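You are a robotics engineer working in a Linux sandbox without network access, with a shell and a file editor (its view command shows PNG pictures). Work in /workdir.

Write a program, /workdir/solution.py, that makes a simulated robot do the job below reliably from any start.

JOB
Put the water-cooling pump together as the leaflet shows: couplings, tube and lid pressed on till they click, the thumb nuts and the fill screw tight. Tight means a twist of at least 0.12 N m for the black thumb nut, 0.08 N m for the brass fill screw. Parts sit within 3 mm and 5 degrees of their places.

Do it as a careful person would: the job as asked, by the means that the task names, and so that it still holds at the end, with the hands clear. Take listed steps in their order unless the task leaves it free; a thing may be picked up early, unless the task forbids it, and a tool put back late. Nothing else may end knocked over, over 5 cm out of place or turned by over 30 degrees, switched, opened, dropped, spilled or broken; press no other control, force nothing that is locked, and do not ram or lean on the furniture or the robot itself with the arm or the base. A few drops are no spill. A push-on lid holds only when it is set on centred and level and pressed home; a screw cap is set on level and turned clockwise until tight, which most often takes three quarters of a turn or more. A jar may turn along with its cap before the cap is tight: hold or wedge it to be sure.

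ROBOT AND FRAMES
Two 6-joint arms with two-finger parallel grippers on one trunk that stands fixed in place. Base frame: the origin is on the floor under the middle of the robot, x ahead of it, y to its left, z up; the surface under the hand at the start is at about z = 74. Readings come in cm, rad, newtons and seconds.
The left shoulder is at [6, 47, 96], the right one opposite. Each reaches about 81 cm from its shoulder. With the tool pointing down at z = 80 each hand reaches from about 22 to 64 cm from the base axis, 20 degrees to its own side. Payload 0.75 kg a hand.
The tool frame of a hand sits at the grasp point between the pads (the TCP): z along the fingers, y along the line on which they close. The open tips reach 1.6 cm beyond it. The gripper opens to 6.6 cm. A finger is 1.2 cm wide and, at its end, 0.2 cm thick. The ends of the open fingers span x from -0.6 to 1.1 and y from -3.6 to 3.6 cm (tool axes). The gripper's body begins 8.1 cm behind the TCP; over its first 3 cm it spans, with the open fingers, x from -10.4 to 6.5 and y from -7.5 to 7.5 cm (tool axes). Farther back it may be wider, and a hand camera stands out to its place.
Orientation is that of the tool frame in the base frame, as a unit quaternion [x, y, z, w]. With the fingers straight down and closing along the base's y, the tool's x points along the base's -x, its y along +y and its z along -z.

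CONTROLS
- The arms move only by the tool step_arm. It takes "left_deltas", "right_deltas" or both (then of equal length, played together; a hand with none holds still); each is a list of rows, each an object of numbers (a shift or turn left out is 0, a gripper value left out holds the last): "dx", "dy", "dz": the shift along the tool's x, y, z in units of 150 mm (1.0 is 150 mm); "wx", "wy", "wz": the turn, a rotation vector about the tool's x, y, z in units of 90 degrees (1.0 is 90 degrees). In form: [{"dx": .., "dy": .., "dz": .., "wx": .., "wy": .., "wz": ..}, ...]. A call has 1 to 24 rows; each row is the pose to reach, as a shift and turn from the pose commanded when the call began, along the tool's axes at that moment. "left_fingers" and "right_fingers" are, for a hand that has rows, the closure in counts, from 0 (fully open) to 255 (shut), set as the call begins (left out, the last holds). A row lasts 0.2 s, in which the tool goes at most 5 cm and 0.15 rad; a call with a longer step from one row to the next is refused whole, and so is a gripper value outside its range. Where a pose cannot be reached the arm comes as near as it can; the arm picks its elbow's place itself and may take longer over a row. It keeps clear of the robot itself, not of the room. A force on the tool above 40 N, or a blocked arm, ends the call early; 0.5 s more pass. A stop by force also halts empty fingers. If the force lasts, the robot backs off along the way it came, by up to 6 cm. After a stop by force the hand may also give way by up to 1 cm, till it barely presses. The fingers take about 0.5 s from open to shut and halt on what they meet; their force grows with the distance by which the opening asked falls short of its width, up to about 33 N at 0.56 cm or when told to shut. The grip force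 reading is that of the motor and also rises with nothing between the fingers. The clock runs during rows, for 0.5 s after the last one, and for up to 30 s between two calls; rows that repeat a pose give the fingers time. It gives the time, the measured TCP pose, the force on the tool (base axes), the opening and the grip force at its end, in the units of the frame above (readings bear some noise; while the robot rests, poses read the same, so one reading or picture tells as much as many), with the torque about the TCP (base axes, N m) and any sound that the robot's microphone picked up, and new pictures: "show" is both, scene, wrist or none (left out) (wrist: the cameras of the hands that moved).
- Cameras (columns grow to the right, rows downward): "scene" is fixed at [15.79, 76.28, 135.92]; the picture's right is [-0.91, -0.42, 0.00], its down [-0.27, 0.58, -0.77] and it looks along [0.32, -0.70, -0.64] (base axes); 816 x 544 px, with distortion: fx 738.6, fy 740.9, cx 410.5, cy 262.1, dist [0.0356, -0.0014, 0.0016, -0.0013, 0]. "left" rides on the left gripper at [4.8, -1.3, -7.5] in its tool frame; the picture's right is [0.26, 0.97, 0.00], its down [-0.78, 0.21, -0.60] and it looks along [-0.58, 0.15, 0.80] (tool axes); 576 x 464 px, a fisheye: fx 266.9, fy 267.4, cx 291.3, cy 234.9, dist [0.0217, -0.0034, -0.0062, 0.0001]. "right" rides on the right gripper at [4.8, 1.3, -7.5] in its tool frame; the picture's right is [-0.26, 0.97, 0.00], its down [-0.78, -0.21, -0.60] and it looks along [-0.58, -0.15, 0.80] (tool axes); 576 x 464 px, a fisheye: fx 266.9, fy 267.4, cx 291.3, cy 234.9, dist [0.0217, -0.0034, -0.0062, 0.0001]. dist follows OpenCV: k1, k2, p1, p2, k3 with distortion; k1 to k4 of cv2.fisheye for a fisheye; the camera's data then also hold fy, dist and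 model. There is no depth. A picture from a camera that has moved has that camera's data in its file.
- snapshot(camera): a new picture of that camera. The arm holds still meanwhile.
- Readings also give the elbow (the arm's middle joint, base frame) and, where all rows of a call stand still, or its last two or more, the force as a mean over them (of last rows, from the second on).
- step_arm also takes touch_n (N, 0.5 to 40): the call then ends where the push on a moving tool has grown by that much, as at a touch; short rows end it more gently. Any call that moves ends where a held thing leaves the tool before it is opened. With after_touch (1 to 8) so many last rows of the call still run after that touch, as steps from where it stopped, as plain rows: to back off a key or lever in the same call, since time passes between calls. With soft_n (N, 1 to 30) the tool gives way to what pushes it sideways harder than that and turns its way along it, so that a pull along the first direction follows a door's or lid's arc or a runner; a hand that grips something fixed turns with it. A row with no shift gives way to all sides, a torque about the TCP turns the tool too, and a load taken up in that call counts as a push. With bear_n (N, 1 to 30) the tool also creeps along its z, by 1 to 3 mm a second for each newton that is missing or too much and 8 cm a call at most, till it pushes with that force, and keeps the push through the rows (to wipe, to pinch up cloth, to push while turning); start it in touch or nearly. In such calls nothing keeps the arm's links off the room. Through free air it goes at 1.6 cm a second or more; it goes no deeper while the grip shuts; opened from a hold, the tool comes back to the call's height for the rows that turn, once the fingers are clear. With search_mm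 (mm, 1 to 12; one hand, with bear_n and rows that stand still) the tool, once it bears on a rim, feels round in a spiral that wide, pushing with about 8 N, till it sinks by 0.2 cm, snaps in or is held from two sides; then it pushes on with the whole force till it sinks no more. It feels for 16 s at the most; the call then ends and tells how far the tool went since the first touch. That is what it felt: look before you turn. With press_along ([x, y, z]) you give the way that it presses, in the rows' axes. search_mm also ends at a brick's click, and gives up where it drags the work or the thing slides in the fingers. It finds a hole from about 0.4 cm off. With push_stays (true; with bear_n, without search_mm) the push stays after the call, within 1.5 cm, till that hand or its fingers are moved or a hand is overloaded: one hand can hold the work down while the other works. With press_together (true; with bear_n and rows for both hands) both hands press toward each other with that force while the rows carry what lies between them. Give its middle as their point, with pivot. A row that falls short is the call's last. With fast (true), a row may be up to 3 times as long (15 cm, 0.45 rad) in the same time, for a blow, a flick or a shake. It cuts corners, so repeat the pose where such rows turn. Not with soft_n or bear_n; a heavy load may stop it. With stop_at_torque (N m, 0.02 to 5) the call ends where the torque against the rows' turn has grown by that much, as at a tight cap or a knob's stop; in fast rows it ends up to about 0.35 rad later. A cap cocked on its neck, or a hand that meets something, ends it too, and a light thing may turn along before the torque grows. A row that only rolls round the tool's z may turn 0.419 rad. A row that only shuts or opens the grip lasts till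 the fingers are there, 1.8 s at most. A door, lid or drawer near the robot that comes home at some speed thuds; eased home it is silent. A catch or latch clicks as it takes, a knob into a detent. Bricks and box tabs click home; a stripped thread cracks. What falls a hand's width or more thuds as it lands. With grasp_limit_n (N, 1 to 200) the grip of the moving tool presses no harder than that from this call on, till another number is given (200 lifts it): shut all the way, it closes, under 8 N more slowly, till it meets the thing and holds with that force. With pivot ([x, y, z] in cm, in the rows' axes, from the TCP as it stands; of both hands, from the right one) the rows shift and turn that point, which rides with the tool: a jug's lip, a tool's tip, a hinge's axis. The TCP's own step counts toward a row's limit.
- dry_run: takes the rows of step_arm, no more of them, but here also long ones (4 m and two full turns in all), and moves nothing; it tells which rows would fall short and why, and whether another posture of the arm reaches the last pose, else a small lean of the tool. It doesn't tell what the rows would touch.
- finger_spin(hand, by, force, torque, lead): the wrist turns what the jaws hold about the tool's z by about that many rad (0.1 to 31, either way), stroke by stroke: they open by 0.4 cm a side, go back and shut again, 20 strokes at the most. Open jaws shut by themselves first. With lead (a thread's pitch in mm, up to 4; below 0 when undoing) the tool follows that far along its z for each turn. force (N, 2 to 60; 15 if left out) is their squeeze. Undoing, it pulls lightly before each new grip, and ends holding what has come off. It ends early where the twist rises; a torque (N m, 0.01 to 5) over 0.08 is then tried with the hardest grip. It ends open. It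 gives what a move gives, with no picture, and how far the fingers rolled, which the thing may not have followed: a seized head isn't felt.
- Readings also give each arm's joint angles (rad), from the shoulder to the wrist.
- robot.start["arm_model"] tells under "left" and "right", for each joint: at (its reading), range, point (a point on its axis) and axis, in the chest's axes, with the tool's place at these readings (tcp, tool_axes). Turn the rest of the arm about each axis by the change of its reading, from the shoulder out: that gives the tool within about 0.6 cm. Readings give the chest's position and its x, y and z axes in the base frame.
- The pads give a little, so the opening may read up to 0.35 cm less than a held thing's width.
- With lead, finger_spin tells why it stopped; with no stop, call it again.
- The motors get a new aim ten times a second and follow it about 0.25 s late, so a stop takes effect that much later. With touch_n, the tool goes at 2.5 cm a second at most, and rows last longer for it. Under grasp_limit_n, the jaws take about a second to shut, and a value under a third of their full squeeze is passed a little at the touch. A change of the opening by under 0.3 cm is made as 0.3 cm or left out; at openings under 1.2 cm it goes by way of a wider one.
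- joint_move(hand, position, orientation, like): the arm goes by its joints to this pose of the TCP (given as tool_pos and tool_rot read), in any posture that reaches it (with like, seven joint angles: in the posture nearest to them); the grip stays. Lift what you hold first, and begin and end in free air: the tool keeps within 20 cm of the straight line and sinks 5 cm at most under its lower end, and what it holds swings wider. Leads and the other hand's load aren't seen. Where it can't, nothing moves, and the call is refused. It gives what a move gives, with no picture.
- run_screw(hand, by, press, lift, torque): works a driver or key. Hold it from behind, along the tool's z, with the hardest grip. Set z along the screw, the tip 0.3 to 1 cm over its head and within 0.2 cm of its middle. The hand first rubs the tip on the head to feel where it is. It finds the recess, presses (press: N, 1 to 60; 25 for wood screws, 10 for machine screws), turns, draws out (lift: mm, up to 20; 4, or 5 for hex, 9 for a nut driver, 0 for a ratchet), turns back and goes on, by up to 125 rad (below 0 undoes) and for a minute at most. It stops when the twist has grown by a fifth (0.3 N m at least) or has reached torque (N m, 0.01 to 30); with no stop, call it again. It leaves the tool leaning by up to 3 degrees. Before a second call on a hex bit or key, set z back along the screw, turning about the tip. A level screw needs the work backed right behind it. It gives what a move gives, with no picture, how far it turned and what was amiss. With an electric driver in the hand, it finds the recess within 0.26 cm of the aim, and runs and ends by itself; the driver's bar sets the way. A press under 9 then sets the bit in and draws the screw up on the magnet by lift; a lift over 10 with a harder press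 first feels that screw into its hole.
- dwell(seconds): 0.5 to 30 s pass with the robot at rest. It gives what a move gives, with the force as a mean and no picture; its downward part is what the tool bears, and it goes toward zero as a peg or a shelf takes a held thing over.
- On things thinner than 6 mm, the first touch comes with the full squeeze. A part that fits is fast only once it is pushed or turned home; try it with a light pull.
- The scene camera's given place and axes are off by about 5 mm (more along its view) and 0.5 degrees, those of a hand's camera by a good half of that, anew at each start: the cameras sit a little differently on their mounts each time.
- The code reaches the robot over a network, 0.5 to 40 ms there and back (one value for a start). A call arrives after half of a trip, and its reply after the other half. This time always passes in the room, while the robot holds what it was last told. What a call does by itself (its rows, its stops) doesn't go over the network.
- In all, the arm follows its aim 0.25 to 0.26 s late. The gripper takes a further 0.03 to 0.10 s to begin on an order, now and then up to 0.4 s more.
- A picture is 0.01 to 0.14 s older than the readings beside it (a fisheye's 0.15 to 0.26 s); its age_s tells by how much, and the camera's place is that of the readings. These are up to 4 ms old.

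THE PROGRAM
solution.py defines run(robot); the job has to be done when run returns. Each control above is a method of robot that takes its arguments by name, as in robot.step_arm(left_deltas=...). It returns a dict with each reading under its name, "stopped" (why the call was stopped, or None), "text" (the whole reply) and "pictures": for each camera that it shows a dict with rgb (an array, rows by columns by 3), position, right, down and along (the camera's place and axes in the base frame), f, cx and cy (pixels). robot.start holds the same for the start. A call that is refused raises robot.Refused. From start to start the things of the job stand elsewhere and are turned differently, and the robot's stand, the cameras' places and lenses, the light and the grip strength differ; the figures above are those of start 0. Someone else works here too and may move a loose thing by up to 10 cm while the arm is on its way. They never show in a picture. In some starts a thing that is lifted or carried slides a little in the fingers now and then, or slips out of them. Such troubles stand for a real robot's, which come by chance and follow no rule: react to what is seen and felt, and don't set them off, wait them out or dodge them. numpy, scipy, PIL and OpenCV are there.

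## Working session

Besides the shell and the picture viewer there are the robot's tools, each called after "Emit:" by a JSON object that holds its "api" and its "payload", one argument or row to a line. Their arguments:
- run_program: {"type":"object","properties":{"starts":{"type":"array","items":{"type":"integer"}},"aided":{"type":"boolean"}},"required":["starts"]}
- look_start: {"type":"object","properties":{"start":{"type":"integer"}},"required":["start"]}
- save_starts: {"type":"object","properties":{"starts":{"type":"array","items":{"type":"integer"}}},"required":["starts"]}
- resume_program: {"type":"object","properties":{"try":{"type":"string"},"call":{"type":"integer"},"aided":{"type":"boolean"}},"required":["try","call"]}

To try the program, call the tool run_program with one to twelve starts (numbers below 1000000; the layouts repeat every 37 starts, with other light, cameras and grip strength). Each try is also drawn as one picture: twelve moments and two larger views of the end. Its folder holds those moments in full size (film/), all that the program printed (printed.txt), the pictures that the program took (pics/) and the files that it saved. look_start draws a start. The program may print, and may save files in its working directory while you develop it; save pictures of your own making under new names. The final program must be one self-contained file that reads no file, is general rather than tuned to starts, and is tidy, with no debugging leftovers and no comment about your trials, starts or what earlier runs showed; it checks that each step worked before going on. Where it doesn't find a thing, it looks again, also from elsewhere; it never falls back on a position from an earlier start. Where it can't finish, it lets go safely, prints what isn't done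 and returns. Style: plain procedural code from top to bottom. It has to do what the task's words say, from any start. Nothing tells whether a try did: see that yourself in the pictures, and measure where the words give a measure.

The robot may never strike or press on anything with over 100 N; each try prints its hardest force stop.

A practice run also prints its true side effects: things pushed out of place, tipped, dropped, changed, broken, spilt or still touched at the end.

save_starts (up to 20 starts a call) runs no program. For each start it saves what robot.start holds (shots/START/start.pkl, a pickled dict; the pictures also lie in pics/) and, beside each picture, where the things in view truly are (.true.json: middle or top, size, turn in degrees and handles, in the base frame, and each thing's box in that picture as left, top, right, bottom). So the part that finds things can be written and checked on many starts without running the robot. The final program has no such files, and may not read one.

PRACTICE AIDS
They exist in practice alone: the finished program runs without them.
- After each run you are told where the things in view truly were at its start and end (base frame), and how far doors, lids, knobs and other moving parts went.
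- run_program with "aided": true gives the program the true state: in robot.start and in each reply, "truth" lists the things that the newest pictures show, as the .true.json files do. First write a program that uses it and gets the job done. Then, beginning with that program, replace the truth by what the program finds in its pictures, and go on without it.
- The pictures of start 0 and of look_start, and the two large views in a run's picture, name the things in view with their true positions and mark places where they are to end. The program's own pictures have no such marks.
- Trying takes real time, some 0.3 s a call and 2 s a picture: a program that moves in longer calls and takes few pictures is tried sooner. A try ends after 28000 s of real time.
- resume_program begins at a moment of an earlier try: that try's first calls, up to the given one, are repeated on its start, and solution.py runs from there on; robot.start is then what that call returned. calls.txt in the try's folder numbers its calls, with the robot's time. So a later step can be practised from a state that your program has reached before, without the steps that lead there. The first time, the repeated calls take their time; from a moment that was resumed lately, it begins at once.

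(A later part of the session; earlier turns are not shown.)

```bash
cd /workdir && cat src/g_plan.py
```

```text
# ---------------------------------------------------------------- room for the hands

OBSTACLES = {}
# The trunk's front and top (x, z), and the balls on the hand (centre, radius) that the robot keeps off it.
TRUNK = np.array([16.7, 83.7])
HAND_BALLS = np.array([(x, side * y, z, r) for side in (1, -1) for x, y, z, r in (
    (0, 3.3, -1.6, 2.8), (0, 3.4, -5, 4), (0, 3.6, -9, 4.8), (-2, 1.1, -14, 6.3), (0, 0, -20, 6))])


def distance(shape, p):
    """Distance of points (in the shape's axes) from a shape; below zero inside it."""
    best = np.full(len(p), np.inf)
    for s in shape:
        if "low" in s:
            d = np.maximum(s["low"] - p, p - s["high"])
        else:
            r = np.linalg.norm(p[:, :2] - s["xy"], axis=1)
            d = np.c_[np.maximum(r - s["r"], s["bore"] - r if s["bore"] else -9),
                      np.maximum(s["z"][0] - p[:, 2], p[:, 2] - s["z"][1])]
        best = np.minimum(best, np.linalg.norm(np.maximum(d, 0), axis=1) + np.minimum(d.max(1), 0))
    return best


@functools.lru_cache(None)
def hand_points(width):
    """Points on the gripper in the tool frame; the fourth column is the room that each needs."""
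    points = []
    for back in (0, 0.7, 1.5, 2.5, 3.6, 5, 6.5, 8):
        for x in np.linspace(-0.13 - min(0.354 * back, 2.3), 0.835 + min(0.3 * back, 2), 3):
            for y in (max(0, min(0.15 * back - 0.3, 0.6)), min(0.23 + 0.41 * back, 3)):
                points += [(x, side * (width / 2 + y), 1.6 - back, 0.15 + 0.05 * back) for side in (1, -1)]
    for z in (-8.1, -11.1, -15):
        points += [(x, y, z, 1.0) for x in (-3.4, -1, 1, 3.4) for y in np.linspace(-7.5, 7.5, 8)]
        points += [(x, y, z, 1.0) for x in (-10.4, -8, -5.7, 5, 6.5) for y in (-3, 0, 3)]
    points += [(x, y, -6.8, 0.8) for x in (3.5, 6) for y in (-2, 0, 2)]
    points += [(0, 0, z, 6.0) for z in (-18, -22, -26)]
    return np.array(points)


@functools.lru_cache(None)
def thing_points(name):
    points = outline(SHAPES[kind(name)], 50 * X, 0.4 if kind(name) not in OBLONG else 1.0)[0]
    return np.c_[points, np.full(len(points), 0.2)]


def scenery(without=None):
    """Everything that stands in the way, as shape, inverse pose, middle and radius."""
    items = [(shape_of(name), T) for name, T in THINGS.items() if name != without] + list(OBSTACLES.values())
    return [(shape, inv(T), at(T, centre), radius) for shape, T in items for centre, radius in [bounds(shape)]]


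def room(world, T, points, limit=2.0):
    """The least gap, up to a limit, between the scenery and points that ride on pose T."""
    p, need = at(T, points[:, :3]), points[:, 3]
    for shape, back, centre, radius in world:
        near = np.linalg.norm(p - centre, axis=1) < radius + need + limit
        if near.any():
            limit = min(limit, (distance(shape, at(back, p[near])) - need[near]).min())
    return limit


def above_table(T, points):
    return (at(T, points[:, :3])[:, 2] - np.maximum(points[:, 3] - 0.2, 0)).min() - TABLE


def from_trunk(T):
    beyond = np.maximum(at(T, HAND_BALLS[:, :3])[:, ::2] - TRUNK, 0)
    return (np.hypot(*beyond.T) - HAND_BALLS[:, 3]).min()


def strain(hand, T, width, world, lift=2.5):
    """How awkward a pose of the hand is; infinite where it can't go there and lift off again."""
    q, points = joints_for(hand, T), hand_points(width)
    if q is None or joints_for(hand, shifted(T, lift * Z)) is None:
        return np.inf
    trunk = from_trunk(forward(hand, q)) if T[0, 3] < 40 else 9
    if above_table(T, points) < 0.03 or trunk < 0.1:
        return np.inf
    free = room(world, T, points)
    if free < 0:
        return np.inf
    return (1 / (free + 0.25) + 4 * max(0, 0.65 - q[2]) + 0.1 * abs(q[5]) + 0.3 * abs(q[3])
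            + 3 * max(0, q[4] - 1.9) + 2 * max(0, 0.4 - q[4]) + 1.5 * max(0, 1.8 - trunk))


def arm_gets_there(hand, T):
    """Asks the robot whether it would meet its own body at this pose."""
    arm = ARM[hand]
    over, goal = (backward(hand, shifted(T, d)) - arm["zero"] for d in (8 * Z, -0.2 * X - 0.2 * Z))
    base, path = forward(hand, arm["aim"]), list(np.linspace(arm["aim"], over, 21)[1:]) + [goal]
    text = STATE["robot"].dry_run(**{hand + "_deltas": [row(base, forward(hand, q)) for q in path]})["text"]
    return not re.search(r"\b%d\b.*\(row.*robot's body" % len(path), text)


# ---------------------------------------------------------------- planning

def hold(point, pad, opening, squeeze, across=None, side=0.0):
    """The grip point on a part, its place on the pads (tool x, z), the opening before, the force,
    the part's axis along which the pads have to close, and how far beside the point they do."""
    return {"point": point, "pad": pad, "opening": opening, "squeeze": squeeze, "across": across, "side": side}


MOUNTING = {
    "impeller": hold((0, 0, 2.05), (0.35, 1.3), 5.2, 12),
    "ring": hold((0, 0, 0.2), (0.3, 1.48), 1.3, 8, side=2.25),
    "top": hold((-0.2, 0, 1.1), (0.25, 1.0), 6.6, 200, Y),
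    "nut": hold((0, 0, 0.8), (0.2, 1.05), 3.0, 200),
    "coupling": hold((0, 0, 2.95), (0.35, 1.05), 3.0, 200),
    "strainer": hold((0, 0, 4.4), (0.35, 1.05), 3.2, 8),
    "tube": hold((0, 0, 3.0), (0.35, 0.5), 6.2, 200),
    "lid": hold((0, 0, 1.55), (0.35, 1.05), 6.4, 200),
    "screw": hold((0, 0, 1.5), (0.2, 1.1), 3.6, 200),
}
MOVING = {
    **MOUNTING, "body": hold((0, 0, 3.0), (0.35, 0.5), 6.6, 200, Y),
    "impeller": hold((0, 0, 1.7), (0.35, 1.0), 5.2, 15), "nut": hold((0, 0, 0.9), (0.35, 1.15), 3.0, 25),
    "coupling": hold((0, 0, 1.55), (0.35, 1.15), 3.0, 25), "tube": hold((0, 0, 5.8), (0.35, 0.4), 6.2, 25),
}
SPARE = {
    "body": [hold((x, 0, 3.0), (0.35, 0.5), 6.6, 200, Y) for x in (-5, -3, 3, 5)],
    "top": [hold((x, 0, 1.1), (0.25, 1.0), 6.6, 200, Y) for x in (-2.5, 2.5)]
    + [hold((*WELL, 2.85), (0.35, 1.2), 5.8, 200)],
    "coupling": [hold((0, 0, 1.75), (0.35, 1.1), 5.2, 20, Z)],
    "tube": [hold((0, 0, z), (0.35, 0.4), 6.2, 200) for z in (2.5, 7.5)],
}
SEATS = {"impeller": (*WELL, 2.78), "ring": (*WELL, 4.05), "top": (0, 0, 4.05),
         **{"nut %d" % (i + 1): (*xy, 6.24) for i, xy in enumerate(STUDS)},
         **{"coupling %d" % (i + 1): (*xy, 5.42) for i, xy in enumerate(PORTS)},
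         "strainer": (*WELL, 6.2), "tube": (*WELL, 6.23), "lid": (*WELL, 14.4), "screw": (*WELL, 15.76)}
# How far over its seat a part must hover to be clear of the pump.
HOVER = {"impeller": 2.2, "ring": 1.3, "top": 3.3, "nut": 1.1, "coupling": 1.3, "strainer": 1.6, "tube": 6.2,
         "lid": 1.4, "screw": 1.3}
OBLONG = ("body", "top")
THREADED = ("nut", "screw")
YAWS = np.arange(24) * 15 * DEG
FAILED = []


def stance(T):
    """1 for upright, 0 for lying, -1 for upside down."""
    return int(T[2, 2] > 0.7) - int(T[2, 2] < -0.7)


def pump():
    """Where the pump is, or where it is about to be moved."""
    return STATE.get("pump goal", THINGS["body"])


def by_cost(options):
    return sorted(options, key=lambda option: option["cost"])


def closing_headings(P, across):
    """The level directions along which the pads can close on a thing at P; None if any will do."""
    if across is None and stance(P):
        return None
    line = np.cross(Z, P[:3, 2]) if across is None else P[:3, :3] @ across
    return [heading(line), heading(-line)] if abs(line[2]) < 0.4 else []


def grasps(name, P, holds, pitches, world, hands=HANDS, skews=(0,)):
    """The ways to take a thing that rests at P, the best first."""
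    found = []
    for grip in holds:
        (x, z), lines = grip["pad"], closing_headings(P, grip["across"])
        yaws = [(yaw, 0) for yaw in YAWS] if lines is None else [
            (line + (90 + skew) * DEG, skew) for line in lines for skew in skews]
        for hand, pitch, (yaw, skew), y in itertools.product(hands, pitches, yaws, {grip["side"], -grip["side"]}):
            R, centre = pointing(yaw, pitch * DEG), at(P, grip["point"])
            centre[2] = max(centre[2], TABLE + 1.68 - z, TABLE + 0.8 * bool(pitch))
            T, opening = frame(centre - R @ [0.35 if pitch else x, y, z], R), min(6.6, grip["opening"] + abs(skew) / 30)
            cost = strain(hand, T, opening, world) + abs(pitch) / 30 + abs(skew) / 15 + 0.4 * (grip is not holds[0])
            if cost < np.inf:
                cost += 2 * sum(h == hand and norm(gap(U, T) * [1, 1, 1, 3, 3, 3]) < 1.5 for h, U in FAILED)
                found.append({"cost": cost, "hand": hand, "tool": T, "pitch": pitch, "skew": skew, "hold": grip,
                              "opening": opening, "grip": squared(inv(T) @ P, grip), "place": None})
    return by_cost(found)


def squared(pose, grip):
    """The pose in the tool frame that a thing takes when the pads close on it."""
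    point = at(pose, grip["point"])
    if grip["side"]:
        return shifted(pose, (np.sign(point[1]) * (grip["side"] - 0.02) - point[1]) * Y)
    axis = pose[:3, 2] if grip["across"] is None else pose[:3, :3] @ grip["across"]
    turn = align(axis, unit(axis * ([1, 0, 1] if grip["across"] is None else Y)))
    return twisted(pose, np.r_[-point[1] * Y, rotvec(turn)], point)


def girth(name, pose, opening):
    """The opening at which the pads meet a thing that has this pose in the tool frame."""
    widths = np.arange(opening, 0, -0.05)
    pads = np.stack(np.meshgrid((0, 0.2, 0.35, 0.5, 0.7), widths / 2, (0.6, 1.0, 1.3, 1.55)), -1)
    touch = distance(SHAPES[kind(name)], at(inv(pose), pads.reshape(-1, 3))).reshape(len(widths), -1).min(1) < 0
    return widths[touch.argmax()]


def seat_hands(name, B, far=59.0):
    """The hands that can hold a part upright over its seat."""
    seat, grip, arm = at(B, SEATS[name]), MOUNTING[kind(name)], ARM["left"]
    wrist = seat[2] + grip["point"][2] + grip["pad"][1] + HOVER[kind(name)] + 1.5 + arm["links"][2] - arm["shoulder"][2]
    return [hand for hand in HANDS if 24 < stretch(hand, seat) < np.sqrt(far ** 2 - wrist ** 2) and seat[0] > 25]


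def seat_poses(name, hand, grip, world):
    """The poses of a part on its seat in which this hand can hold it, the best first."""
    B, part, found = pump(), kind(name), []
    seat, opening = at(B, SEATS[name]), MOUNTING[part]["opening"]
    for turn in (0,) if part == "top" else YAWS:
        P = frame(seat, B[:3, :3] @ spin(turn))
        T = shifted(P @ inv(grip), (1.3 if part == "ring" else 0.2) * Z)
        if part in THREADED and (room(world, T, hand_points(opening)) < 0 or from_trunk(T) < 0):
            return []
        cost = strain(hand, T, opening, world, HOVER[part] + 1.3)
        if cost < np.inf:
            cost += 0.5 * unit(B[:2, 3] - seat[:2]) @ T[:2, 0]
            found.append({"cost": cost + 0.6 * joints_for(hand, T)[5] * (part in THREADED), "pose": P})
    return by_cost(found)


def mounting_plans(name, P, world, seated):
    """The grasps that take an upright part straight to its seat. The dict seated remembers the seat's costs."""
    plans = []
    pitches, hands = ((0, 20, 35), HANDS) if name == "top" else ((0,), seat_hands(name, pump()))
    for grasp in grasps(name, P, [MOUNTING[kind(name)]], pitches, world, hands) if stance(P) == 1 else ():
        grip = grasp["grip"]
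        key = (grasp["hand"], round(grip[1, 3]), grasp["pitch"], name == "top" and grip[0, 0] > 0)
        if key not in seated:
            seated[key] = seat_poses(name, grasp["hand"], grip, scenery(name))
        if seated[key]:
            plans.append({**grasp, "cost": grasp["cost"] + seated[key][0]["cost"]})
    return by_cost(plans)


def resting(name, R, spot, level=TABLE):
    """The pose of a thing that rests on a level surface with its middle over a spot."""
    P = frame((0, 0, 0), R)
    low = at(P, thing_points(name)[:, :3])[:, 2].min()
    return frame(np.r_[(spot - middle(name, P))[:2], level - low], R)


def spots():
    grid = np.array([(x, y, TABLE) for x in range(25, 60, 2) for y in range(-44, 46, 2)], float)
    return grid[on_mat(grid) > 4]


def tipping_grasps(name, P, world):
    """The grasps after which a quarter turn of the wrist brings the part nearer to upright."""
    found = grasps(name, P, [MOVING[kind(name)]], (48, 52, 56, -34, -38, -42), world)
    return [g for g in found if stance(P) or g["tool"][:2, 2] @ P[:2, 2] < 0]


def progress(name, P, world, seated):
    """3: ready to be mounted, 2: upright, 1: can be stood up, 0: none of these."""
    if stance(P) == 1:
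        return 3 if mounting_plans(name, P, world, seated) else 2
    return int(stance(P) == 0 and bool(tipping_grasps(name, P, world)))


def placing(name, grasp, turn, spot, wanted, world, seated):
    """The grasp with a pose on this spot that gets the part as far as wanted, or None."""
    hand, pitch, grip, points, tried = grasp["hand"], grasp["pitch"], grasp["grip"], thing_points(name), 0
    for yaw in radial(hand, spot) + np.array([0, 30, -30, 60, -60, 90, -90, 120, -120, 150, -150, 180]) * DEG:
        R = pointing(yaw, (pitch - turn * np.sign(pitch)) * DEG)
        if joints_for(hand, frame(spot + 2 * Z, R)) is None:
            continue
        R = R @ grip[:3, :3]
        P = resting(name, align(R[:, 2], np.sign(R[2, 2]) * Z if stance(R) else unit(R[:, 2] * [1, 1, 0])) @ R, spot)
        if (strain(hand, P @ inv(grip), grasp["hold"]["opening"], world) < 3.5 and room(world, P, points) > 1.2
                and on_mat(at(P, points[:, :3])).min() > 1):
            if progress(name, P, world, seated) >= wanted:
                return {**grasp, "place": P}
            tried += 1
            if stance(P) == 1 and name != "top" or tried > 5:
                return None


def placings(name, options, turn, wanted, keep_off=()):
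    """The best few ways to put a part down after one of these grasps and a turn of the wrist."""
    picks = list({(g["hand"], g["pitch"], id(g["hold"])): g for g in options[::-1]}.values())
    places, world, seated = spots(), scenery(name) + list(keep_off), {}
    free = np.min([distance(shape, at(back, places + z * Z)) for shape, back, _, _ in world for z in (0.3, 2)], 0)
    free = np.minimum(free - 0.5 * bounds(SHAPES[kind(name)])[1], 8)
    away = np.linalg.norm(places - middle(name), axis=1)
    takers = (seat_hands(name, pump()) if wanted > 1 else ()) or HANDS
    awkward = np.array([min(abs(stretch(hand, s) - 44) for hand in takers) for s in places])
    cost = 6 / np.maximum(free, 0.1) + 0.06 * awkward + 0.02 * away
    usable = (free > 1.5) & (awkward < (13.5 if wanted == 3 else 30)) & (away > (0 if turn else 6))
    tries = by_cost({"cost": cost[i] + g["cost"], "spot": places[i], "grasp": g} for i in np.flatnonzero(usable) for g in picks
                    if stretch(g["hand"], places[i]) < 60 + 0.3 * max(0, g["pitch"] - turn * np.sign(g["pitch"])))
    plans = (placing(name, t["grasp"], turn, t["spot"], wanted, world, seated) for t in tries[:500])
    return itertools.islice(filter(None, plans), 3)


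def relay_plans(name, keep_off=()):
    """Ways to put a part down elsewhere, nearer to being mounted where that can be."""
    P, world, holds = THINGS[name], scenery(), [MOVING[kind(name)]] + SPARE.get(kind(name), [])
    level = grasps(name, P, holds[:1], (0, 20, 35, 48, 56, -20), world) or grasps(
        name, P, holds, (0, 20, 35, 48, 56, 64, -20, -35), world, HANDS, (0, 15, -15, 30, -30, 42, -42))
    tipping = [] if stance(P) == 1 else tipping_grasps(name, P, world)
    stages = {1: [(level, 0, 3), (level, 0, 2)], 0: [(tipping, 90, 3), (tipping, 90, 2), (level, 0, 1), (level, 0, 0)],
              -1: [(tipping, 90, 1), (level, 0, 0)]}[stance(P)]
    for stage in stages:
        yield from placings(name, *stage, keep_off)


def in_the_way(name):
    """A loose part without which this one could be grasped, or None."""
    for thing in sorted(THINGS, key=lambda t: norm(middle(t) - middle(name)))[1:5]:
        if thing in SEATS and thing != "ring" and grasps(
                name, THINGS[name], [MOVING[kind(name)]], (0, 20, 35, 48, 56, -20), scenery(thing)):
            return thing


def needs_relay(name, B):
    P = THINGS[name]
    return stance(P) != 1 or all(stretch(hand, P[:3, 3]) > 58.5 for hand in seat_hands(name, B))


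def pump_cost(B):
    """About how much work the rest of the job takes with the pump at B."""
    cost = 0.0
    for name in SEATS:
        if name not in MOUNTED:
            hands = seat_hands(name, B, 57.8)
            if not hands:
                return np.inf
            cost += 0.015 * max(0, min(stretch(hand, at(B, SEATS[name])) for hand in hands) - 48)
            if name in THINGS:
                cost += needs_relay(name, B) * (0.5 if name not in ("ring", "top") else 2)
    return cost


def slide_path(B, P):
    twist = gap(B, P)
    count = int(norm(twist[:3]) / 1.5 + abs(twist[5]) / 0.2) + 2
    return [twisted(B, share * twist, B[:3, 3]) for share in np.linspace(0, 1, count)]


def pump_plans(must):
    """Ways to slide the pump to where the job is easier, each with the parts that have to make room."""
    B, plans = THINGS["body"], []
    marks = {name: at(T, thing_points(name)[::2, :3]) for name, T in THINGS.items() if name != "body"}
    for name, (shape, T) in OBSTACLES.items():
        points = at(T, outline(shape, 50 * X, 1.0)[0])
        marks[name] = points[points[:, 2] < TABLE + 8]
    names, first = list(marks), np.cumsum([0] + [len(m) for m in marks.values()])[:-1]
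    marks, plate = np.vstack(list(marks.values())), SHAPES["body"][0]["high"]
    fixed = np.array([name not in SEATS or name == "ring" for name in names])
    wanted = np.array([3.0 if name in OBSTACLES or name == "ring" else 1.5 for name in names])

    def gaps(T):
        beyond = np.maximum(np.abs(at(inv(T), marks)[:, :2]) - plate[:2], 0)
        return np.minimum.reduceat(np.hypot(*beyond.T), first)

    places, now = [], gaps(B)
    for spot, turn in itertools.product(spots(), np.arange(-90, 91, 22.5) * DEG):
        P = frame(np.r_[spot[:2], B[2, 3]], spin(turn) @ B[:3, :3])
        if min(stretch(hand, spot) for hand in HANDS) < 57 and 4 * must < norm(spot - B[:3, 3]) < 30:
            if (gaps(P) > wanted)[fixed].all() and on_mat(at(P, thing_points("body")[:, :3])).min() > 1.5:
                places.append({"cost": pump_cost(P) + 0.05 * norm(spot - B[:3, 3]) + 0.4 * abs(turn), "place": P})
    picks = grasps("body", B, [MOVING["body"]] + SPARE["body"], (0, 15, 30, 40, 50), scenery())
    limit = 99 if must else pump_cost(B) - 1.5
    walls = [item for item, name in zip(scenery("body"), [n for n in THINGS if n != "body"] + list(OBSTACLES))
             if name not in SEATS]
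    for option in by_cost(places):
        if option["cost"] > limit:
            break
        P, path = option["place"], slide_path(B, option["place"])
        along = np.array([gaps(T) for T in path])
        hit = (along.min(0) < np.minimum(1.0, now - 0.1)) | (along[-1] < wanted)
        blockers = [name for name, h in zip(names, hit) if h]
        cost = option["cost"] + 0.15 * np.maximum(0, 4 - along[-1])[~hit].sum()
        if hit[fixed].any() or cost > limit:
            continue
        cost += sum(0.3 if needs_relay(name, P) else 0.8 for name in blockers) + ("top" in blockers)
        for grasp in picks if cost < limit else ():
            effort = max(strain(grasp["hand"], T @ inv(B) @ grasp["tool"], 6.6, walls) for T in path[::-2])
            if effort < np.inf:
                plans.append({**grasp, "cost": cost + 0.2 * (effort + grasp["cost"]), "place": P, "blockers": blockers})
                limit = min(limit, plans[-1]["cost"])
    return by_cost(plans)
```

```bash
cd /workdir && cat src/h_afind.py src/i_job.py
```

```text
# ---------------------------------------------------------------- finding things

# The colour that marks a thing, the heights on its axis where that shows, its least and greatest area (cm2).
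MARKS = {
    "body": ("black", (2.8,), 35, 170), "top": ("white", (1.8,), 30, 130),
    "fitting holder": ("pink", (0.4,), 30, 110), "seal holder": ("pink", (0.7,), 15, 75),
    "lid": ("black", (1.3,), 7, 34), "impeller": ("yellow", (1.9,), 2, 16), "screw": ("yellow", (1.2,), 1, 8),
    "strainer": ("blue", (0.6, 2.8, 5.3), 0.5, 12), "ring": ("red", (0.2,), 1.5, 14), "nut": ("black", (0.7,), 1, 5.5),
    "tube": ("black", (0.6,), 2, 26), "coupling": ("grey", (1.6,), 0.3, 8),
}
SHOWS_AS = {"black": set(LOOKS), "grey": set(LOOKS), "white": set(LOOKS) - {"black"}, "pink": {"pink"}, "red": {"red"},
            "yellow": {"orange", "brown", "brass"}, "blue": {"blue", "mesh"}}
LANDMARKS = ("body", "top", "fitting holder", "seal holder", "lid", "impeller")
# Poses of the left hand that show the table (x, y, z, yaw, pitch); the right hand's are their mirror images.
SURVEY = [(28, 16, 89, -30, -15), (30, 24, 100, 0, 5), (32, 32, 90, 60, -10), (38, 40, 91, -20, 10),
          (38, 34, 89, -120, -15), (46, 34, 93, -90, 0), (50, 26, 89, -50, -15), (44, 10, 89, -150, -15),
          (40, 10, 92, 0, 15), (49, 10, 89, 60, -15)]
CONVINCING = {**dict.fromkeys(MARKS, 0.68), "tube": 0.52, "coupling": 0.5}
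LEAFLET = [box(0.3, 44, 0, 30.6, "white")]
CELLS = np.stack(np.meshgrid(np.arange(10, 90, 0.5), np.arange(-60, 60, 0.5), TABLE), -1)[:, :, 0]


def colour_mask(pic, colour):
    light, red, blue = hues(pic["rgb"])
    neutral = (np.abs(red) < 0.2) & (np.abs(blue) < 0.12)
    mask = {"green": (np.abs(red + 0.32) < 0.1) & (np.abs(blue + 0.17) < 0.08) & (light > 75),
            "black": (pic["rgb"].max(2) < np.where(red + blue < -0.38, 36, 80)) & (red < 0.25) & (np.abs(blue) < 0.4),
            "white": neutral & (light > 140), "grey": neutral & (light > 85),
            "pink": (red > 0.15) & (blue > -0.12), "red": (red > 0.6) & (blue > -0.25),
            "yellow": blue < -0.4, "blue": (blue > 0.22) & (red < -0.25)}[colour]
    return mask.astype(np.uint8) & pic["free"]


def covered(pic, things):
    """The pixels in which these (shape, pose) things show."""
    grid, eye = ARM[pic["hand"]]["camera"]["rays"], pic["T"][:3, 3]
    d = grid.reshape(-1, 3) @ pic["T"][:3, :3].T
    hit = np.zeros(len(d), np.uint8)
    for shape, T in things:
        centre, radius = bounds(shape)
        ray = at(T, centre) - eye
        near = np.flatnonzero(d @ ray > np.sqrt(ray @ ray - radius ** 2) if norm(ray) > radius else hit == 0)
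        hit[near[cast(shape, at(inv(T), eye), d[near] @ T[:3, :3])[0] < np.inf]] = 1
    return cv2.resize(cv2.dilate(hit.reshape(grid.shape[:2]), np.ones((3, 3))), pic["free"].shape[::-1]) > 0


def blobs(pic, colour, anywhere):
    """The pixel lists of the patches of a colour that no known thing accounts for."""
    mask = cv2.morphologyEx(colour_mask(pic, colour), cv2.MORPH_CLOSE, np.ones((3, 3)))
    known = [([s for s in shape_of(name) if s["look"] in SHOWS_AS[colour]], T) for name, T in THINGS.items()]
    mask[covered(pic, [thing for thing in known if thing[0]] + list(OBSTACLES.values()))] = 0
    _, labels, stats, _ = cv2.connectedComponentsWithStats(mask)
    green = colour_mask(pic, "green")
    for i in np.flatnonzero(stats[1:, cv2.CC_STAT_AREA] > 15) + 1:
        patch = (labels == i).astype(np.uint8)
        rim = (cv2.dilate(patch, np.ones((15, 15))) - patch) & pic["free"]
        if anywhere or (rim & green).sum() > 0.2 * rim.sum():
            yield np.argwhere(patch)[:, ::-1]


def orientations(name, stances, axis):
    """The ways in which a thing may rest whose patch is longest along this heading."""
    turns = [spin(axis + yaw) for yaw in YAWS]
    upright = {"body": [turns[i] for i in (0, 1, 11, 12, 13, 23)], "top": turns[::12], "fitting holder": turns[::12],
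               "seal holder": turns[:12]}.get(name, turns[:1])
    lying = [] if name == "ring" else [R @ rot(90 * DEG * X) for R in turns]
    return [R for s in stances for R in {1: upright, 0: lying, -1: [R @ rot(np.pi * X) for R in upright]}[s]]


def guesses(pic, name, stances, spread, anywhere=False):
    """Score, pose and covariance of each patch of a picture that could be this thing."""
    colour, heights, least, most = MARKS[kind(name)]
    if name == "body" and "top" in MOUNTED:
        colour, heights, least, most = "white", (5.8,), 20, 170
    eye, found = pic["T"][:3, 3], []
    for pixels in blobs(pic, colour, anywhere):
        points = on_level(pic, pixels, TABLE + heights[0])
        centre, scatter = points.mean(0), np.cov(points[:, :2].T)
        reach = norm(centre - eye)
        beside = "mat" in STATE and on_mat(centre[None])[0] < -9
        if beside or not (least < len(pixels) * (reach / pic["f"]) ** 2 < most and reach < 46 and 12 < centre[0] < 78):
            continue
        tries = []
        for R, height in itertools.product(orientations(name, stances, heading(np.linalg.eigh(scatter)[1][:, 1])), heights):
            P = resting(name, R, centre)
            mark = at(P, height * Z)
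            P = shifted(P, on_level(pic, project(pic, centre), mark[2]) - mark)
            tries.append(slide(pic, shape_of(name), P, max(3, 0.5 * np.sqrt(scatter.trace()) * pic["f"] / reach)))
        for _, P in sorted(tries, key=lambda t: -t[0])[:3]:
            P, score, count, cov = refit(pic, name, resting(name, P[:3, :3], middle(name, P)), spread)
            if score > 0.5 and count > 14:
                found.append((score * count / (count + 5), P, cov))
    return sorted(found, key=lambda f: -f[0])


def shows(pic, name, T):
    """Whether most of a thing at T would be in the picture, and near enough."""
    points = at(T, thing_points(name)[::3, :3])
    return norm(middle(name, T) - pic["T"][:3, 3]) < 44 and is_free(pic, project(pic, points)).mean() > 0.6


def examine(pics, name, T):
    """How well all pictures bear out a thing at T, and the pose that they agree on."""
    views = [pic for pic in pics if shows(pic, name, T)]
    for reach in (4, 0):
        fits = [refit(pic, name, T, (0.25, 0.08, 0.005, 0.1), reach) for pic in views]
        fits = [f for f in fits if f[2] > 10]
        if not fits:
            return 0.0, T
        weights = np.array([f[2] * f[1] ** 4 + 1e-9 for f in fits])
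        twist = weights @ np.array([gap(T, f[0]) for f in fits]) / weights.sum()
        T = twisted(T, twist * [1, 1, 0, 0, 0, 1], T[:3, 3])
    counts = np.sqrt([f[2] for f in fits])
    return (counts @ [f[1] for f in fits] + 0.45 * 3) / (counts.sum() + 3), T


def identify(pics, names, stances, anywhere):
    """Enters things of one kind where the pictures show them best."""
    name, tried = names[0], []
    found = [g for pic in pics for g in guesses(pic, name, stances, (0.5, 0.08, 0.005, 0.15), anywhere)]
    for _, P, _ in sorted(found, key=lambda f: -f[0]):
        P = resting(name, P[:3, :3], middle(name, P))
        if len(tried) < 8 + 4 * len(names) and all(norm(gap(t[0], P) * [1, 1, 1, 2, 2, 2]) > 0.8 for t in tried):
            tried.append((P, *examine(pics, name, P)))
    for _, score, P in sorted(tried, key=lambda t: -t[1]):
        note("seen", name, score, middle(name, P), P[:3, 2])
        if names and score > CONVINCING[kind(name)] and room(scenery(), P, np.r_[middle(name, frame()), 0][None]) > 0.5:
            THINGS[names.pop(0)] = P


def calibrate(pics):
    """Finds the large things, and from them the errors of both arms."""
    sightings, poses = [], {}
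    for name in LANDMARKS:
        found = [(pic, *g) for pic in pics for g in guesses(pic, name, (1,), (2, 1, 0.06, 0.1))[:1] if g[0] > 0.65]
        groups = [[f for f in found if norm(gap(g[2], f[2]) * [1, 1, 0, 0, 0, 4]) < 5] for g in found]
        group = max(groups, key=lambda g: sum(f[1] ** 4 for f in g), default=[])
        note("landmark", name, len(found), len(group), [round(f[1], 2) for f in group])
        if group:
            P = max(group, key=lambda f: f[1])[2]
            poses[name] = frame(np.r_[P[:2, 3], TABLE], spin(heading(P[:3, 0])))
            sightings += [sighting(pic, name, T, cov) for pic, _, T, cov in group]
    for reach in (12, 5, None):
        THINGS.update(adjust(sightings, poses, HANDS))
        poses, sightings = dict(THINGS), []
        for pic in pics:
            arm = ARM[pic["hand"]]
            pic["T"] = forward(pic["hand"], pic["q"] + arm["zero"]) @ arm["mount"]
            for name in (name for name in poses if reach and shows(pic, name, poses[name])):
                T, score, count, cov = refit(pic, name, poses[name], (2, 1, 0.06, 0.08), reach)
                if score > 0.7 and count > 25:
                    sightings.append(sighting(pic, name, T, cov))


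def table_map(pics, colour):
    """For each cell of the table, the share of the pictures that show it in this colour."""
    hits, views = np.zeros(CELLS.shape[:2]), np.full(CELLS.shape[:2], 0.01)
    for pic in pics:
        pixels = project(pic, CELLS)
        seen = is_free(pic, pixels) & (np.linalg.norm(CELLS - pic["T"][:3, 3], axis=2) < 60)
        hits += seen * sample(colour_mask(pic, colour), pixels, cv2.INTER_NEAREST)
        views += seen
    return (hits / views).astype(np.float32)


def cell(image, points):
    return sample(image, np.clip((points[..., :2] - CELLS[0, 0, :2]) / 0.5, 0, np.array(image.shape[::-1]) - 1))


def on_mat(points):
    """How far these points are inside the mat's border."""
    return cell(STATE["mat"], points)


def map_table(pics):
    """Finds the border of the mat, and the leaflet that leans behind the work."""
    green, white = table_map(pics, "green"), table_map(pics, "white")
    _, labels, stats, _ = cv2.connectedComponentsWithStats(cv2.erode((green > 0.4).astype(np.uint8), np.ones((3, 3))))
    mat = np.argwhere(labels == 1 + stats[1:, cv2.CC_STAT_AREA].argmax())[:, ::-1]
    inside = cv2.fillConvexPoly(np.zeros(green.shape, np.uint8), cv2.convexHull(mat.astype(np.int32)), 1)
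    depth, beyond = (cv2.distanceTransform(mask, cv2.DIST_L2, 5) for mask in (inside, 1 - inside))
    STATE["mat"] = 0.5 * (depth - beyond + 1)
    feet, best = CELLS[40:-40, 70:150].reshape(-1, 3), (0.25, None)
    for yaw in np.arange(-30, 31, 1.5) * DEG:
        line = feet[:, None] + np.outer(np.arange(-20.5, 21), way(yaw + 90 * DEG))
        score = (cell(green, line - 0.8 * way(yaw)) * cell(white, line + 0.8 * way(yaw))).mean(1)
        best = max(best, (score.max(), frame(feet[score.argmax()], spin(yaw) @ nod(30 * DEG))), key=lambda b: b[0])
    note("leaflet", best[0], best[1] is not None and best[1][:3, 3])
    if best[1] is not None:
        OBSTACLES["leaflet"] = (LEAFLET, best[1])


def inventory(pics):
    """Enters every thing that is neither known nor mounted."""
    if "ring" not in THINGS and "ring" not in MOUNTED and "seal holder" in THINGS:
        score, P = examine(pics, "ring", shifted(THINGS["seal holder"], 1.33 * Z))
        if score > 0.68:
            THINGS["ring"] = P
    for anywhere, part in itertools.product((False, True), MARKS):
        names, stances = [name for name in missing() if kind(name) == part], (int(part not in ("tube", "coupling")),)
        if names:
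            identify(pics, names, (1, 0, -1) if anywhere and names[0] in SEATS else stances, anywhere)


def missing():
    return [name for name in ("body", "fitting holder", "seal holder", *SEATS) if name not in {**THINGS, **MOUNTED}]

# ---------------------------------------------------------------- mounting

def check_pump(pic, reach):
    """Updates the pump's pose from a picture. False if it isn't where it was."""
    B = THINGS["body"]
    T, score, count, _ = refit(pic, "body", B, (0.4, 0.04, 0.003, 0.03), reach)
    note("pump", score, count, gap(B, T))
    if score > 0.55 and count > 30:
        THINGS["body"] = T
    return score > 0.55 and count > 30


def offset(hand, name):
    """How far the held part is from its seat, in the pump's axes."""
    return at(inv(THINGS["body"]), (tool(hand) @ ARM[hand]["grip"])[:3, 3]) - SEATS[name]


def line_up(name, hand, height, tolerance, tries=3):
    """Brings the held part to this height over its seat, centred by what the camera shows."""
    arm = ARM[hand]
    poses = seat_poses(name, hand, arm["grip"], scenery(name))
    pose = next((p["pose"] for p in poses[:8] if arm_gets_there(hand, holding(hand, p["pose"]))), None)
    if pose is None:
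        raise Mishap("the hand can't reach the seat of the %s" % name)
    local = inv(THINGS["body"]) @ pose

    def over(up):
        return shifted(holding(hand, THINGS["body"] @ local), up * Z)

    travel(hand, over(HOVER[kind(name)] + 1.2))
    pic = look(hand)
    check_grip(hand, pic)
    if not check_pump(pic, 12):
        THINGS.pop("body")
        raise Mishap("the pump is not where it was")
    for _ in range(tries):
        settle(hand, over(height), 0.8 * tolerance)
        pic = look(hand)
        check_grip(hand, pic, 0.4)
        check_pump(pic, 0)
        note("lined", offset(hand, name))
        if norm(offset(hand, name)[:2]) < tolerance:
            break
    show(pic, name, "body")


def sink(hand, depth, pace=0.5):
    return move(hand, shifted(tool(hand), -depth * Z), pace)
```

```bash
cd /workdir && cat src/h_handle.py
```

```text
# ---------------------------------------------------------------- handling things

def open_to(hand, width):
    return play(hand, [ARM[hand]["aim"]] * 2, **{hand + "_fingers": int(np.clip(38.2 * (6.6 - width), 0, 255))})


def shut(hand, force):
    return play(hand, [ARM[hand]["aim"]] * 3, **{hand + "_fingers": 255}, grasp_limit_n=force)


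def settle(hand, T, tolerance=0.1, tries=3):
    """Moves to T until the readings show the tool within the tolerance. Returns what is left."""
    for _ in range(tries):
        move(hand, T, 1.2)
        miss = norm(gap(T, tool(hand))[:3] * [1, 1, 0.7])
        if miss < tolerance:
            break
    return miss


def rise(hand, height, pace=1.5):
    """Lifts the tool straight up, as far as the arm reaches."""
    for up in np.arange(height, 0.3, -1.0):
        if joints_for(hand, shifted(tool(hand), up * Z), 0.01) is not None:
            return move(hand, shifted(tool(hand), up * Z), pace)


def loaded_points(hand):
    """The points of the gripper and of what it holds, in the tool frame."""
    arm = ARM[hand]
    points = hand_points(round(arm["width"], 1))
    if not arm["held"]:
        return points
    load = thing_points(arm["held"])
    return np.vstack([points, np.c_[at(arm["grip"], load[:, :3]), load[:, 3]]])


def leg_room(hand, A, B, arc, world, points):
    """The least gap around the hand on its way from A to B."""
    count = int(max(norm(gap(A, B)[:3]) / 1.5, np.abs(backward(hand, A) - backward(hand, B)).max() / 0.12)) + 2
    least = 2.0
    for share in np.linspace(0, 1, count):
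        T = between(hand, A, B, share, arc)
        if from_trunk(T) < -0.6:
            return -1.0
        least = min(least, room(world, T, points), above_table(T, points))
    return least


def lifted(hand, T, z):
    """The reachable pose at height z that is nearest to being straight over T."""
    for back in (0, 2, 4, 7, 10, 14):
        U = shifted(T, max(0, z - T[2, 3]) * Z - back * way(radial(hand, T[:3, 3])))
        if joints_for(hand, U) is not None:
            return U


def route(hand, start, goal, world, points):
    """The lowest clear way between two poses: its least gap, and its legs as (pose, arc)."""
    ends = min(1.2, *(min(room(world, T, points), above_table(T, points)) - 0.1 for T in (start, goal)))
    best = (-9.0, [(goal, True)])
    for z in max(start[2, 3], goal[2, 3]) + np.array([0, 2, 4, 7, 10, 14, 18, 23]):
        A, B = lifted(hand, start, z), lifted(hand, goal, z)
        if A is None or B is None:
            continue
        far = norm(gap(A, B)[:2]) > 1.5 or norm(gap(A, B)[3:]) > 0.15
        least = min(leg_room(hand, A, B, True, world, points) + (0 if far else 1.2 - ends),
                    leg_room(hand, start, A, False, world, points) + 1.2 - ends,
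                    leg_room(hand, B, goal, False, world, points) + 1.2 - ends)
        best = max(best, (least, [(A, False), (B, True), (goal, False)]), key=lambda b: b[0])
        if least >= 1.2:
            break
    return best


def home(hand):
    return frame((27, 43 if hand == "left" else -43, 103), pointing(0))


def travel(hand, goal, pace=3.5):
    """Takes the hand to a pose by a clear way, with the other hand out of it."""
    if norm(tool(other(hand))[:3, 3] - home(other(hand))[:3, 3]) > 4 and STATE.get("busy") != hand:
        STATE["busy"] = other(hand)
        travel(other(hand), home(other(hand)))
    STATE["busy"] = hand
    world, points = scenery(ARM[hand]["held"]), loaded_points(hand)
    least, legs = route(hand, tool(hand), goal, world, points)
    if least < 1.2:
        via = frame(ARM[hand]["shoulder"] + 40 * way(0.6 * radial(hand, goal[:3, 3])) + 4 * Z, pointing(0))
        first, second = route(hand, tool(hand), via, world, points), route(hand, via, goal, world, points)
        if min(first[0], second[0]) > least:
            least, legs = min(first[0], second[0]), first[1] + second[1]
    if least < 0:
        raise Mishap("there is no clear way")
    for T, arc in legs:
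        if norm(gap(tool(hand), T) * [1, 1, 1, 10, 10, 10]) > 0.5:
            move(hand, T, pace if arc else 0.7 * pace, arc=arc)


def top_of(name, T):
    return at(T, thing_points(name)[:, :3])[:, 2].max()


def view_over(hand, name, T):
    """A pose near grasp T from which the camera sees the thing well."""
    points, world = at(THINGS[name], thing_points(name)[:, :3]), scenery()
    clear, ahead = points[:, 2].max() - at(T, [0.35, 0, 1.6])[2], np.cross(T[:3, 1], Z)
    best = (-9, shifted(T, 2.5 * Z))
    for up, back in itertools.product((2.5, 4.5, 1.2, 0.6), (0, 2, 4, 6, 9, -2, -4)):
        U = shifted(T, (clear + up) * Z - back * ahead)
        worth = in_view(hand, U, points).mean() - 0.015 * abs(back) - 0.02 * abs(up - 2.5)
        if worth > best[0] and strain(hand, U, 6.6, world, 0) < np.inf:
            best = (worth, U)
    return best[1]


def check_place(pic, name, reach):
    """Updates the pose of a resting thing from a close picture. False if it isn't there."""
    P = THINGS[name]
    spread = (0.6, 0.06, 0.006 if stance(P) else 0.02, 0.12)
    T, score, count, _ = refit(pic, name, P, spread, reach)
    note("check", name, score, count, gap(P, T))
    if score > 0.55 and count > 15:
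        THINGS[name] = T
    return score > 0.55 and count > 15


def check_grip(hand, pic, loose=1.0):
    """Updates the pose of the held thing in the fingers from a picture."""
    arm = ARM[hand]
    name, T = arm["held"], tool(hand)
    if abs(arm["width"] - WIDTHS[kind(name)]) > (0.25 if name == "ring" else 0.5):
        arm["held"] = None
        THINGS.pop(name)
        raise Mishap("the %s is not in the fingers" % name)
    turn = np.kron(np.eye(2), T[:3, :3])
    cov = turn @ np.diag(np.array([0.2, 0.04, 0.12, 0.015, 0.08, 0.04]) * loose) ** 2 @ turn.T
    centre = at(THINGS[name], arm["point"]) if name != "ring" else at(T, [0.3, 0, 1.5])
    P, score, count, _ = fit(pic, shape_of(name), THINGS[name], (THINGS[name], centre, cov), reaches=(8, 4, 2))
    note("grip", name, score, count, gap(arm["grip"], inv(T) @ P), arm["width"])
    if score > 0.5:
        arm["grip"], THINGS[name] = inv(T) @ P, P
    return score


def grasp_at(name, plan):
    """Looks at a thing from close by and closes the fingers on it as planned."""
    hand, T, before = plan["hand"], plan["tool"], THINGS[name]
    arm, grip = ARM[hand], inv(T) @ before
    if arm["width"] < 6.4:
        open_to(hand, 6.6)
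    travel(hand, view_over(hand, name, T))
    pic = look(hand)
    if not check_place(pic, name, 25):
        THINGS.pop(name)
        raise Mishap("the %s is not where it was" % name)
    show(pic, name)
    T = THINGS[name] @ inv(grip)
    if norm(gap(before, THINGS[name])[:3]) > 1.5 or joints_for(hand, T, 0.01) is None:
        raise Mishap("the %s lies elsewhere" % name)
    if plan["opening"] < 6.4:
        open_to(hand, plan["opening"])
    clear = top_of(name, THINGS[name]) - at(T, [0.35, 0, 1.6])[2] + 0.8
    over = shifted(T, min(clear, tool(hand)[2, 3] - T[2, 3]) * Z)
    if norm(gap(tool(hand), over)[:2]) > 3:
        travel(hand, over)
    settle(hand, over, 0.2, 2)
    miss = settle(hand, T, 0.12)
    arm["grip"], arm["point"] = squared(name, inv(tool(hand)) @ THINGS[name], plan["point"]), plan["point"]
    shut(hand, GRIPS[kind(name)][4])
    note("took", name, miss, arm["width"])
    arm["held"] = name


def take(name, plan):
    grasp_at(name, plan)
    rise(plan["hand"], 3.0)
    pic = look(plan["hand"])
    check_grip(plan["hand"], pic)
    show(pic, name)


def holding(hand, P):
    """The tool pose that holds the held thing at P."""
    return P @ inv(ARM[hand]["grip"])


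def release(hand, width, up):
    arm = ARM[hand]
    THINGS[arm["held"]] = tool(hand) @ arm["grip"]
    arm["held"] = None
    play(hand, [arm["q"] - SAG])
    open_to(hand, width)
    rise(hand, up)


def set_down(hand, P):
    """Puts the held thing on the table at about P and sees how it has come to rest."""
    name = ARM[hand]["held"]
    travel(hand, shifted(holding(hand, P), 2.0 * Z))
    check_grip(hand, look(hand))
    settle(hand, shifted(holding(hand, P), 0.5 * Z), 0.3, 2)
    move(hand, shifted(tool(hand), (holding(hand, P)[2, 3] - 0.08 - tool(hand)[2, 3]) * Z), 0.5)
    T = tool(hand)
    note("down", name, gap(P, T @ ARM[hand]["grip"]))
    release(hand, GRIPS[kind(name)][3], 2.0)
    THINGS[name] = resting(name, P[:3, :3], middle(name))
    rise(hand, top_of(name, THINGS[name]) + 1.0 - at(tool(hand), [0.35, 0, 1.6])[2])
    open_to(hand, 6.6)
    move(hand, view_over(hand, name, T), 2.0)
    pic = look(hand)
    show(pic, name)
    if not check_place(pic, name, 12):
        THINGS.pop(name)
        raise Mishap("the %s did not stay where it was put" % name)


def first_possible(plans):
    return next((plan for plan in plans if arm_gets_there(plan["hand"], plan["tool"])), None)


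def relay(name, keep_off=()):
    """Puts a part, or else what keeps the hand from it, on a better spot."""
    plan = first_possible(relay_plans(name, keep_off))
    if plan is None and in_the_way(name):
        P = THINGS[name]
        keep_off = [*keep_off, ([drum(12, -6, 6, "clear")], inv(frame(middle(name, P))), middle(name, P), 9.0)]
        name = in_the_way(name)
        plan = first_possible(relay_plans(name, keep_off))
    if plan is None:
        raise Mishap("the %s can't be grasped" % name)
    note("relay", name, plan["hand"], plan["tool"][:3, 3], plan["pitch"], plan["skew"], plan["place"][:3, 3])
    take(name, plan)
    set_down(plan["hand"], plan["place"])


def bring(name):
    """Gets a part upright into a hand that can mount it, by way of the table where needed."""
    for _ in range(6):
        plan = first_possible(mounting_plans(name, THINGS[name], scenery(), {}))
        if plan:
            note("bring", name, plan["hand"], plan["tool"][:3, 3])
            take(name, plan)
            return plan["hand"]
        relay(name)
    raise Mishap("the %s does not get to the pump" % name)


def slide_pump(plan):
    """Draws the pump, which is too heavy to carry, over the mat."""
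    hand = plan["hand"]
    grasp_at("body", plan)
    start, goal = tool(hand), holding(hand, plan["place"])
    goal[2, 3] = start[2, 3] + 0.5
    move(hand, shifted(start, 0.5 * Z), 0.5)
    move(hand, goal, 1.0)
    note("slid", gap(goal, tool(hand)), ARM[hand]["force"])
    release(hand, 6.6, 0)
    THINGS["body"] = frame(np.r_[THINGS["body"][:2, 3], TABLE], spin(heading(THINGS["body"][:3, 0])))
    rise(hand, top_of("body", THINGS["body"]) + 3 - at(tool(hand), [0.35, 0, 1.6])[2])
    if not check_place(look(hand), "body", 25):
        THINGS.pop("body")
        raise Mishap("the pump is not where it was drawn to")


def place_pump(must):
    """Moves the pump to where the hands can work on it from above, if that is needed or pays."""
    for _ in range(12):
        plan = first_possible(pump_plans(must or pump_cost(THINGS["body"]) == np.inf))
        if plan is None:
            return
        note("pump", plan["hand"], plan["pitch"], plan["place"][:3, 3], plan["blockers"], plan["cost"])
        if not plan["blockers"]:
            return slide_pump(plan)
        shape = SHAPES["body"]
        swept = [(shape, inv(T), T[:3, 3], 11.0) for T in slide_path(THINGS["body"], plan["place"])[::-2]]
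        STATE["pump goal"] = plan["place"]
        try:
            relay(plan["blockers"][0], swept)
        finally:
            del STATE["pump goal"]
```

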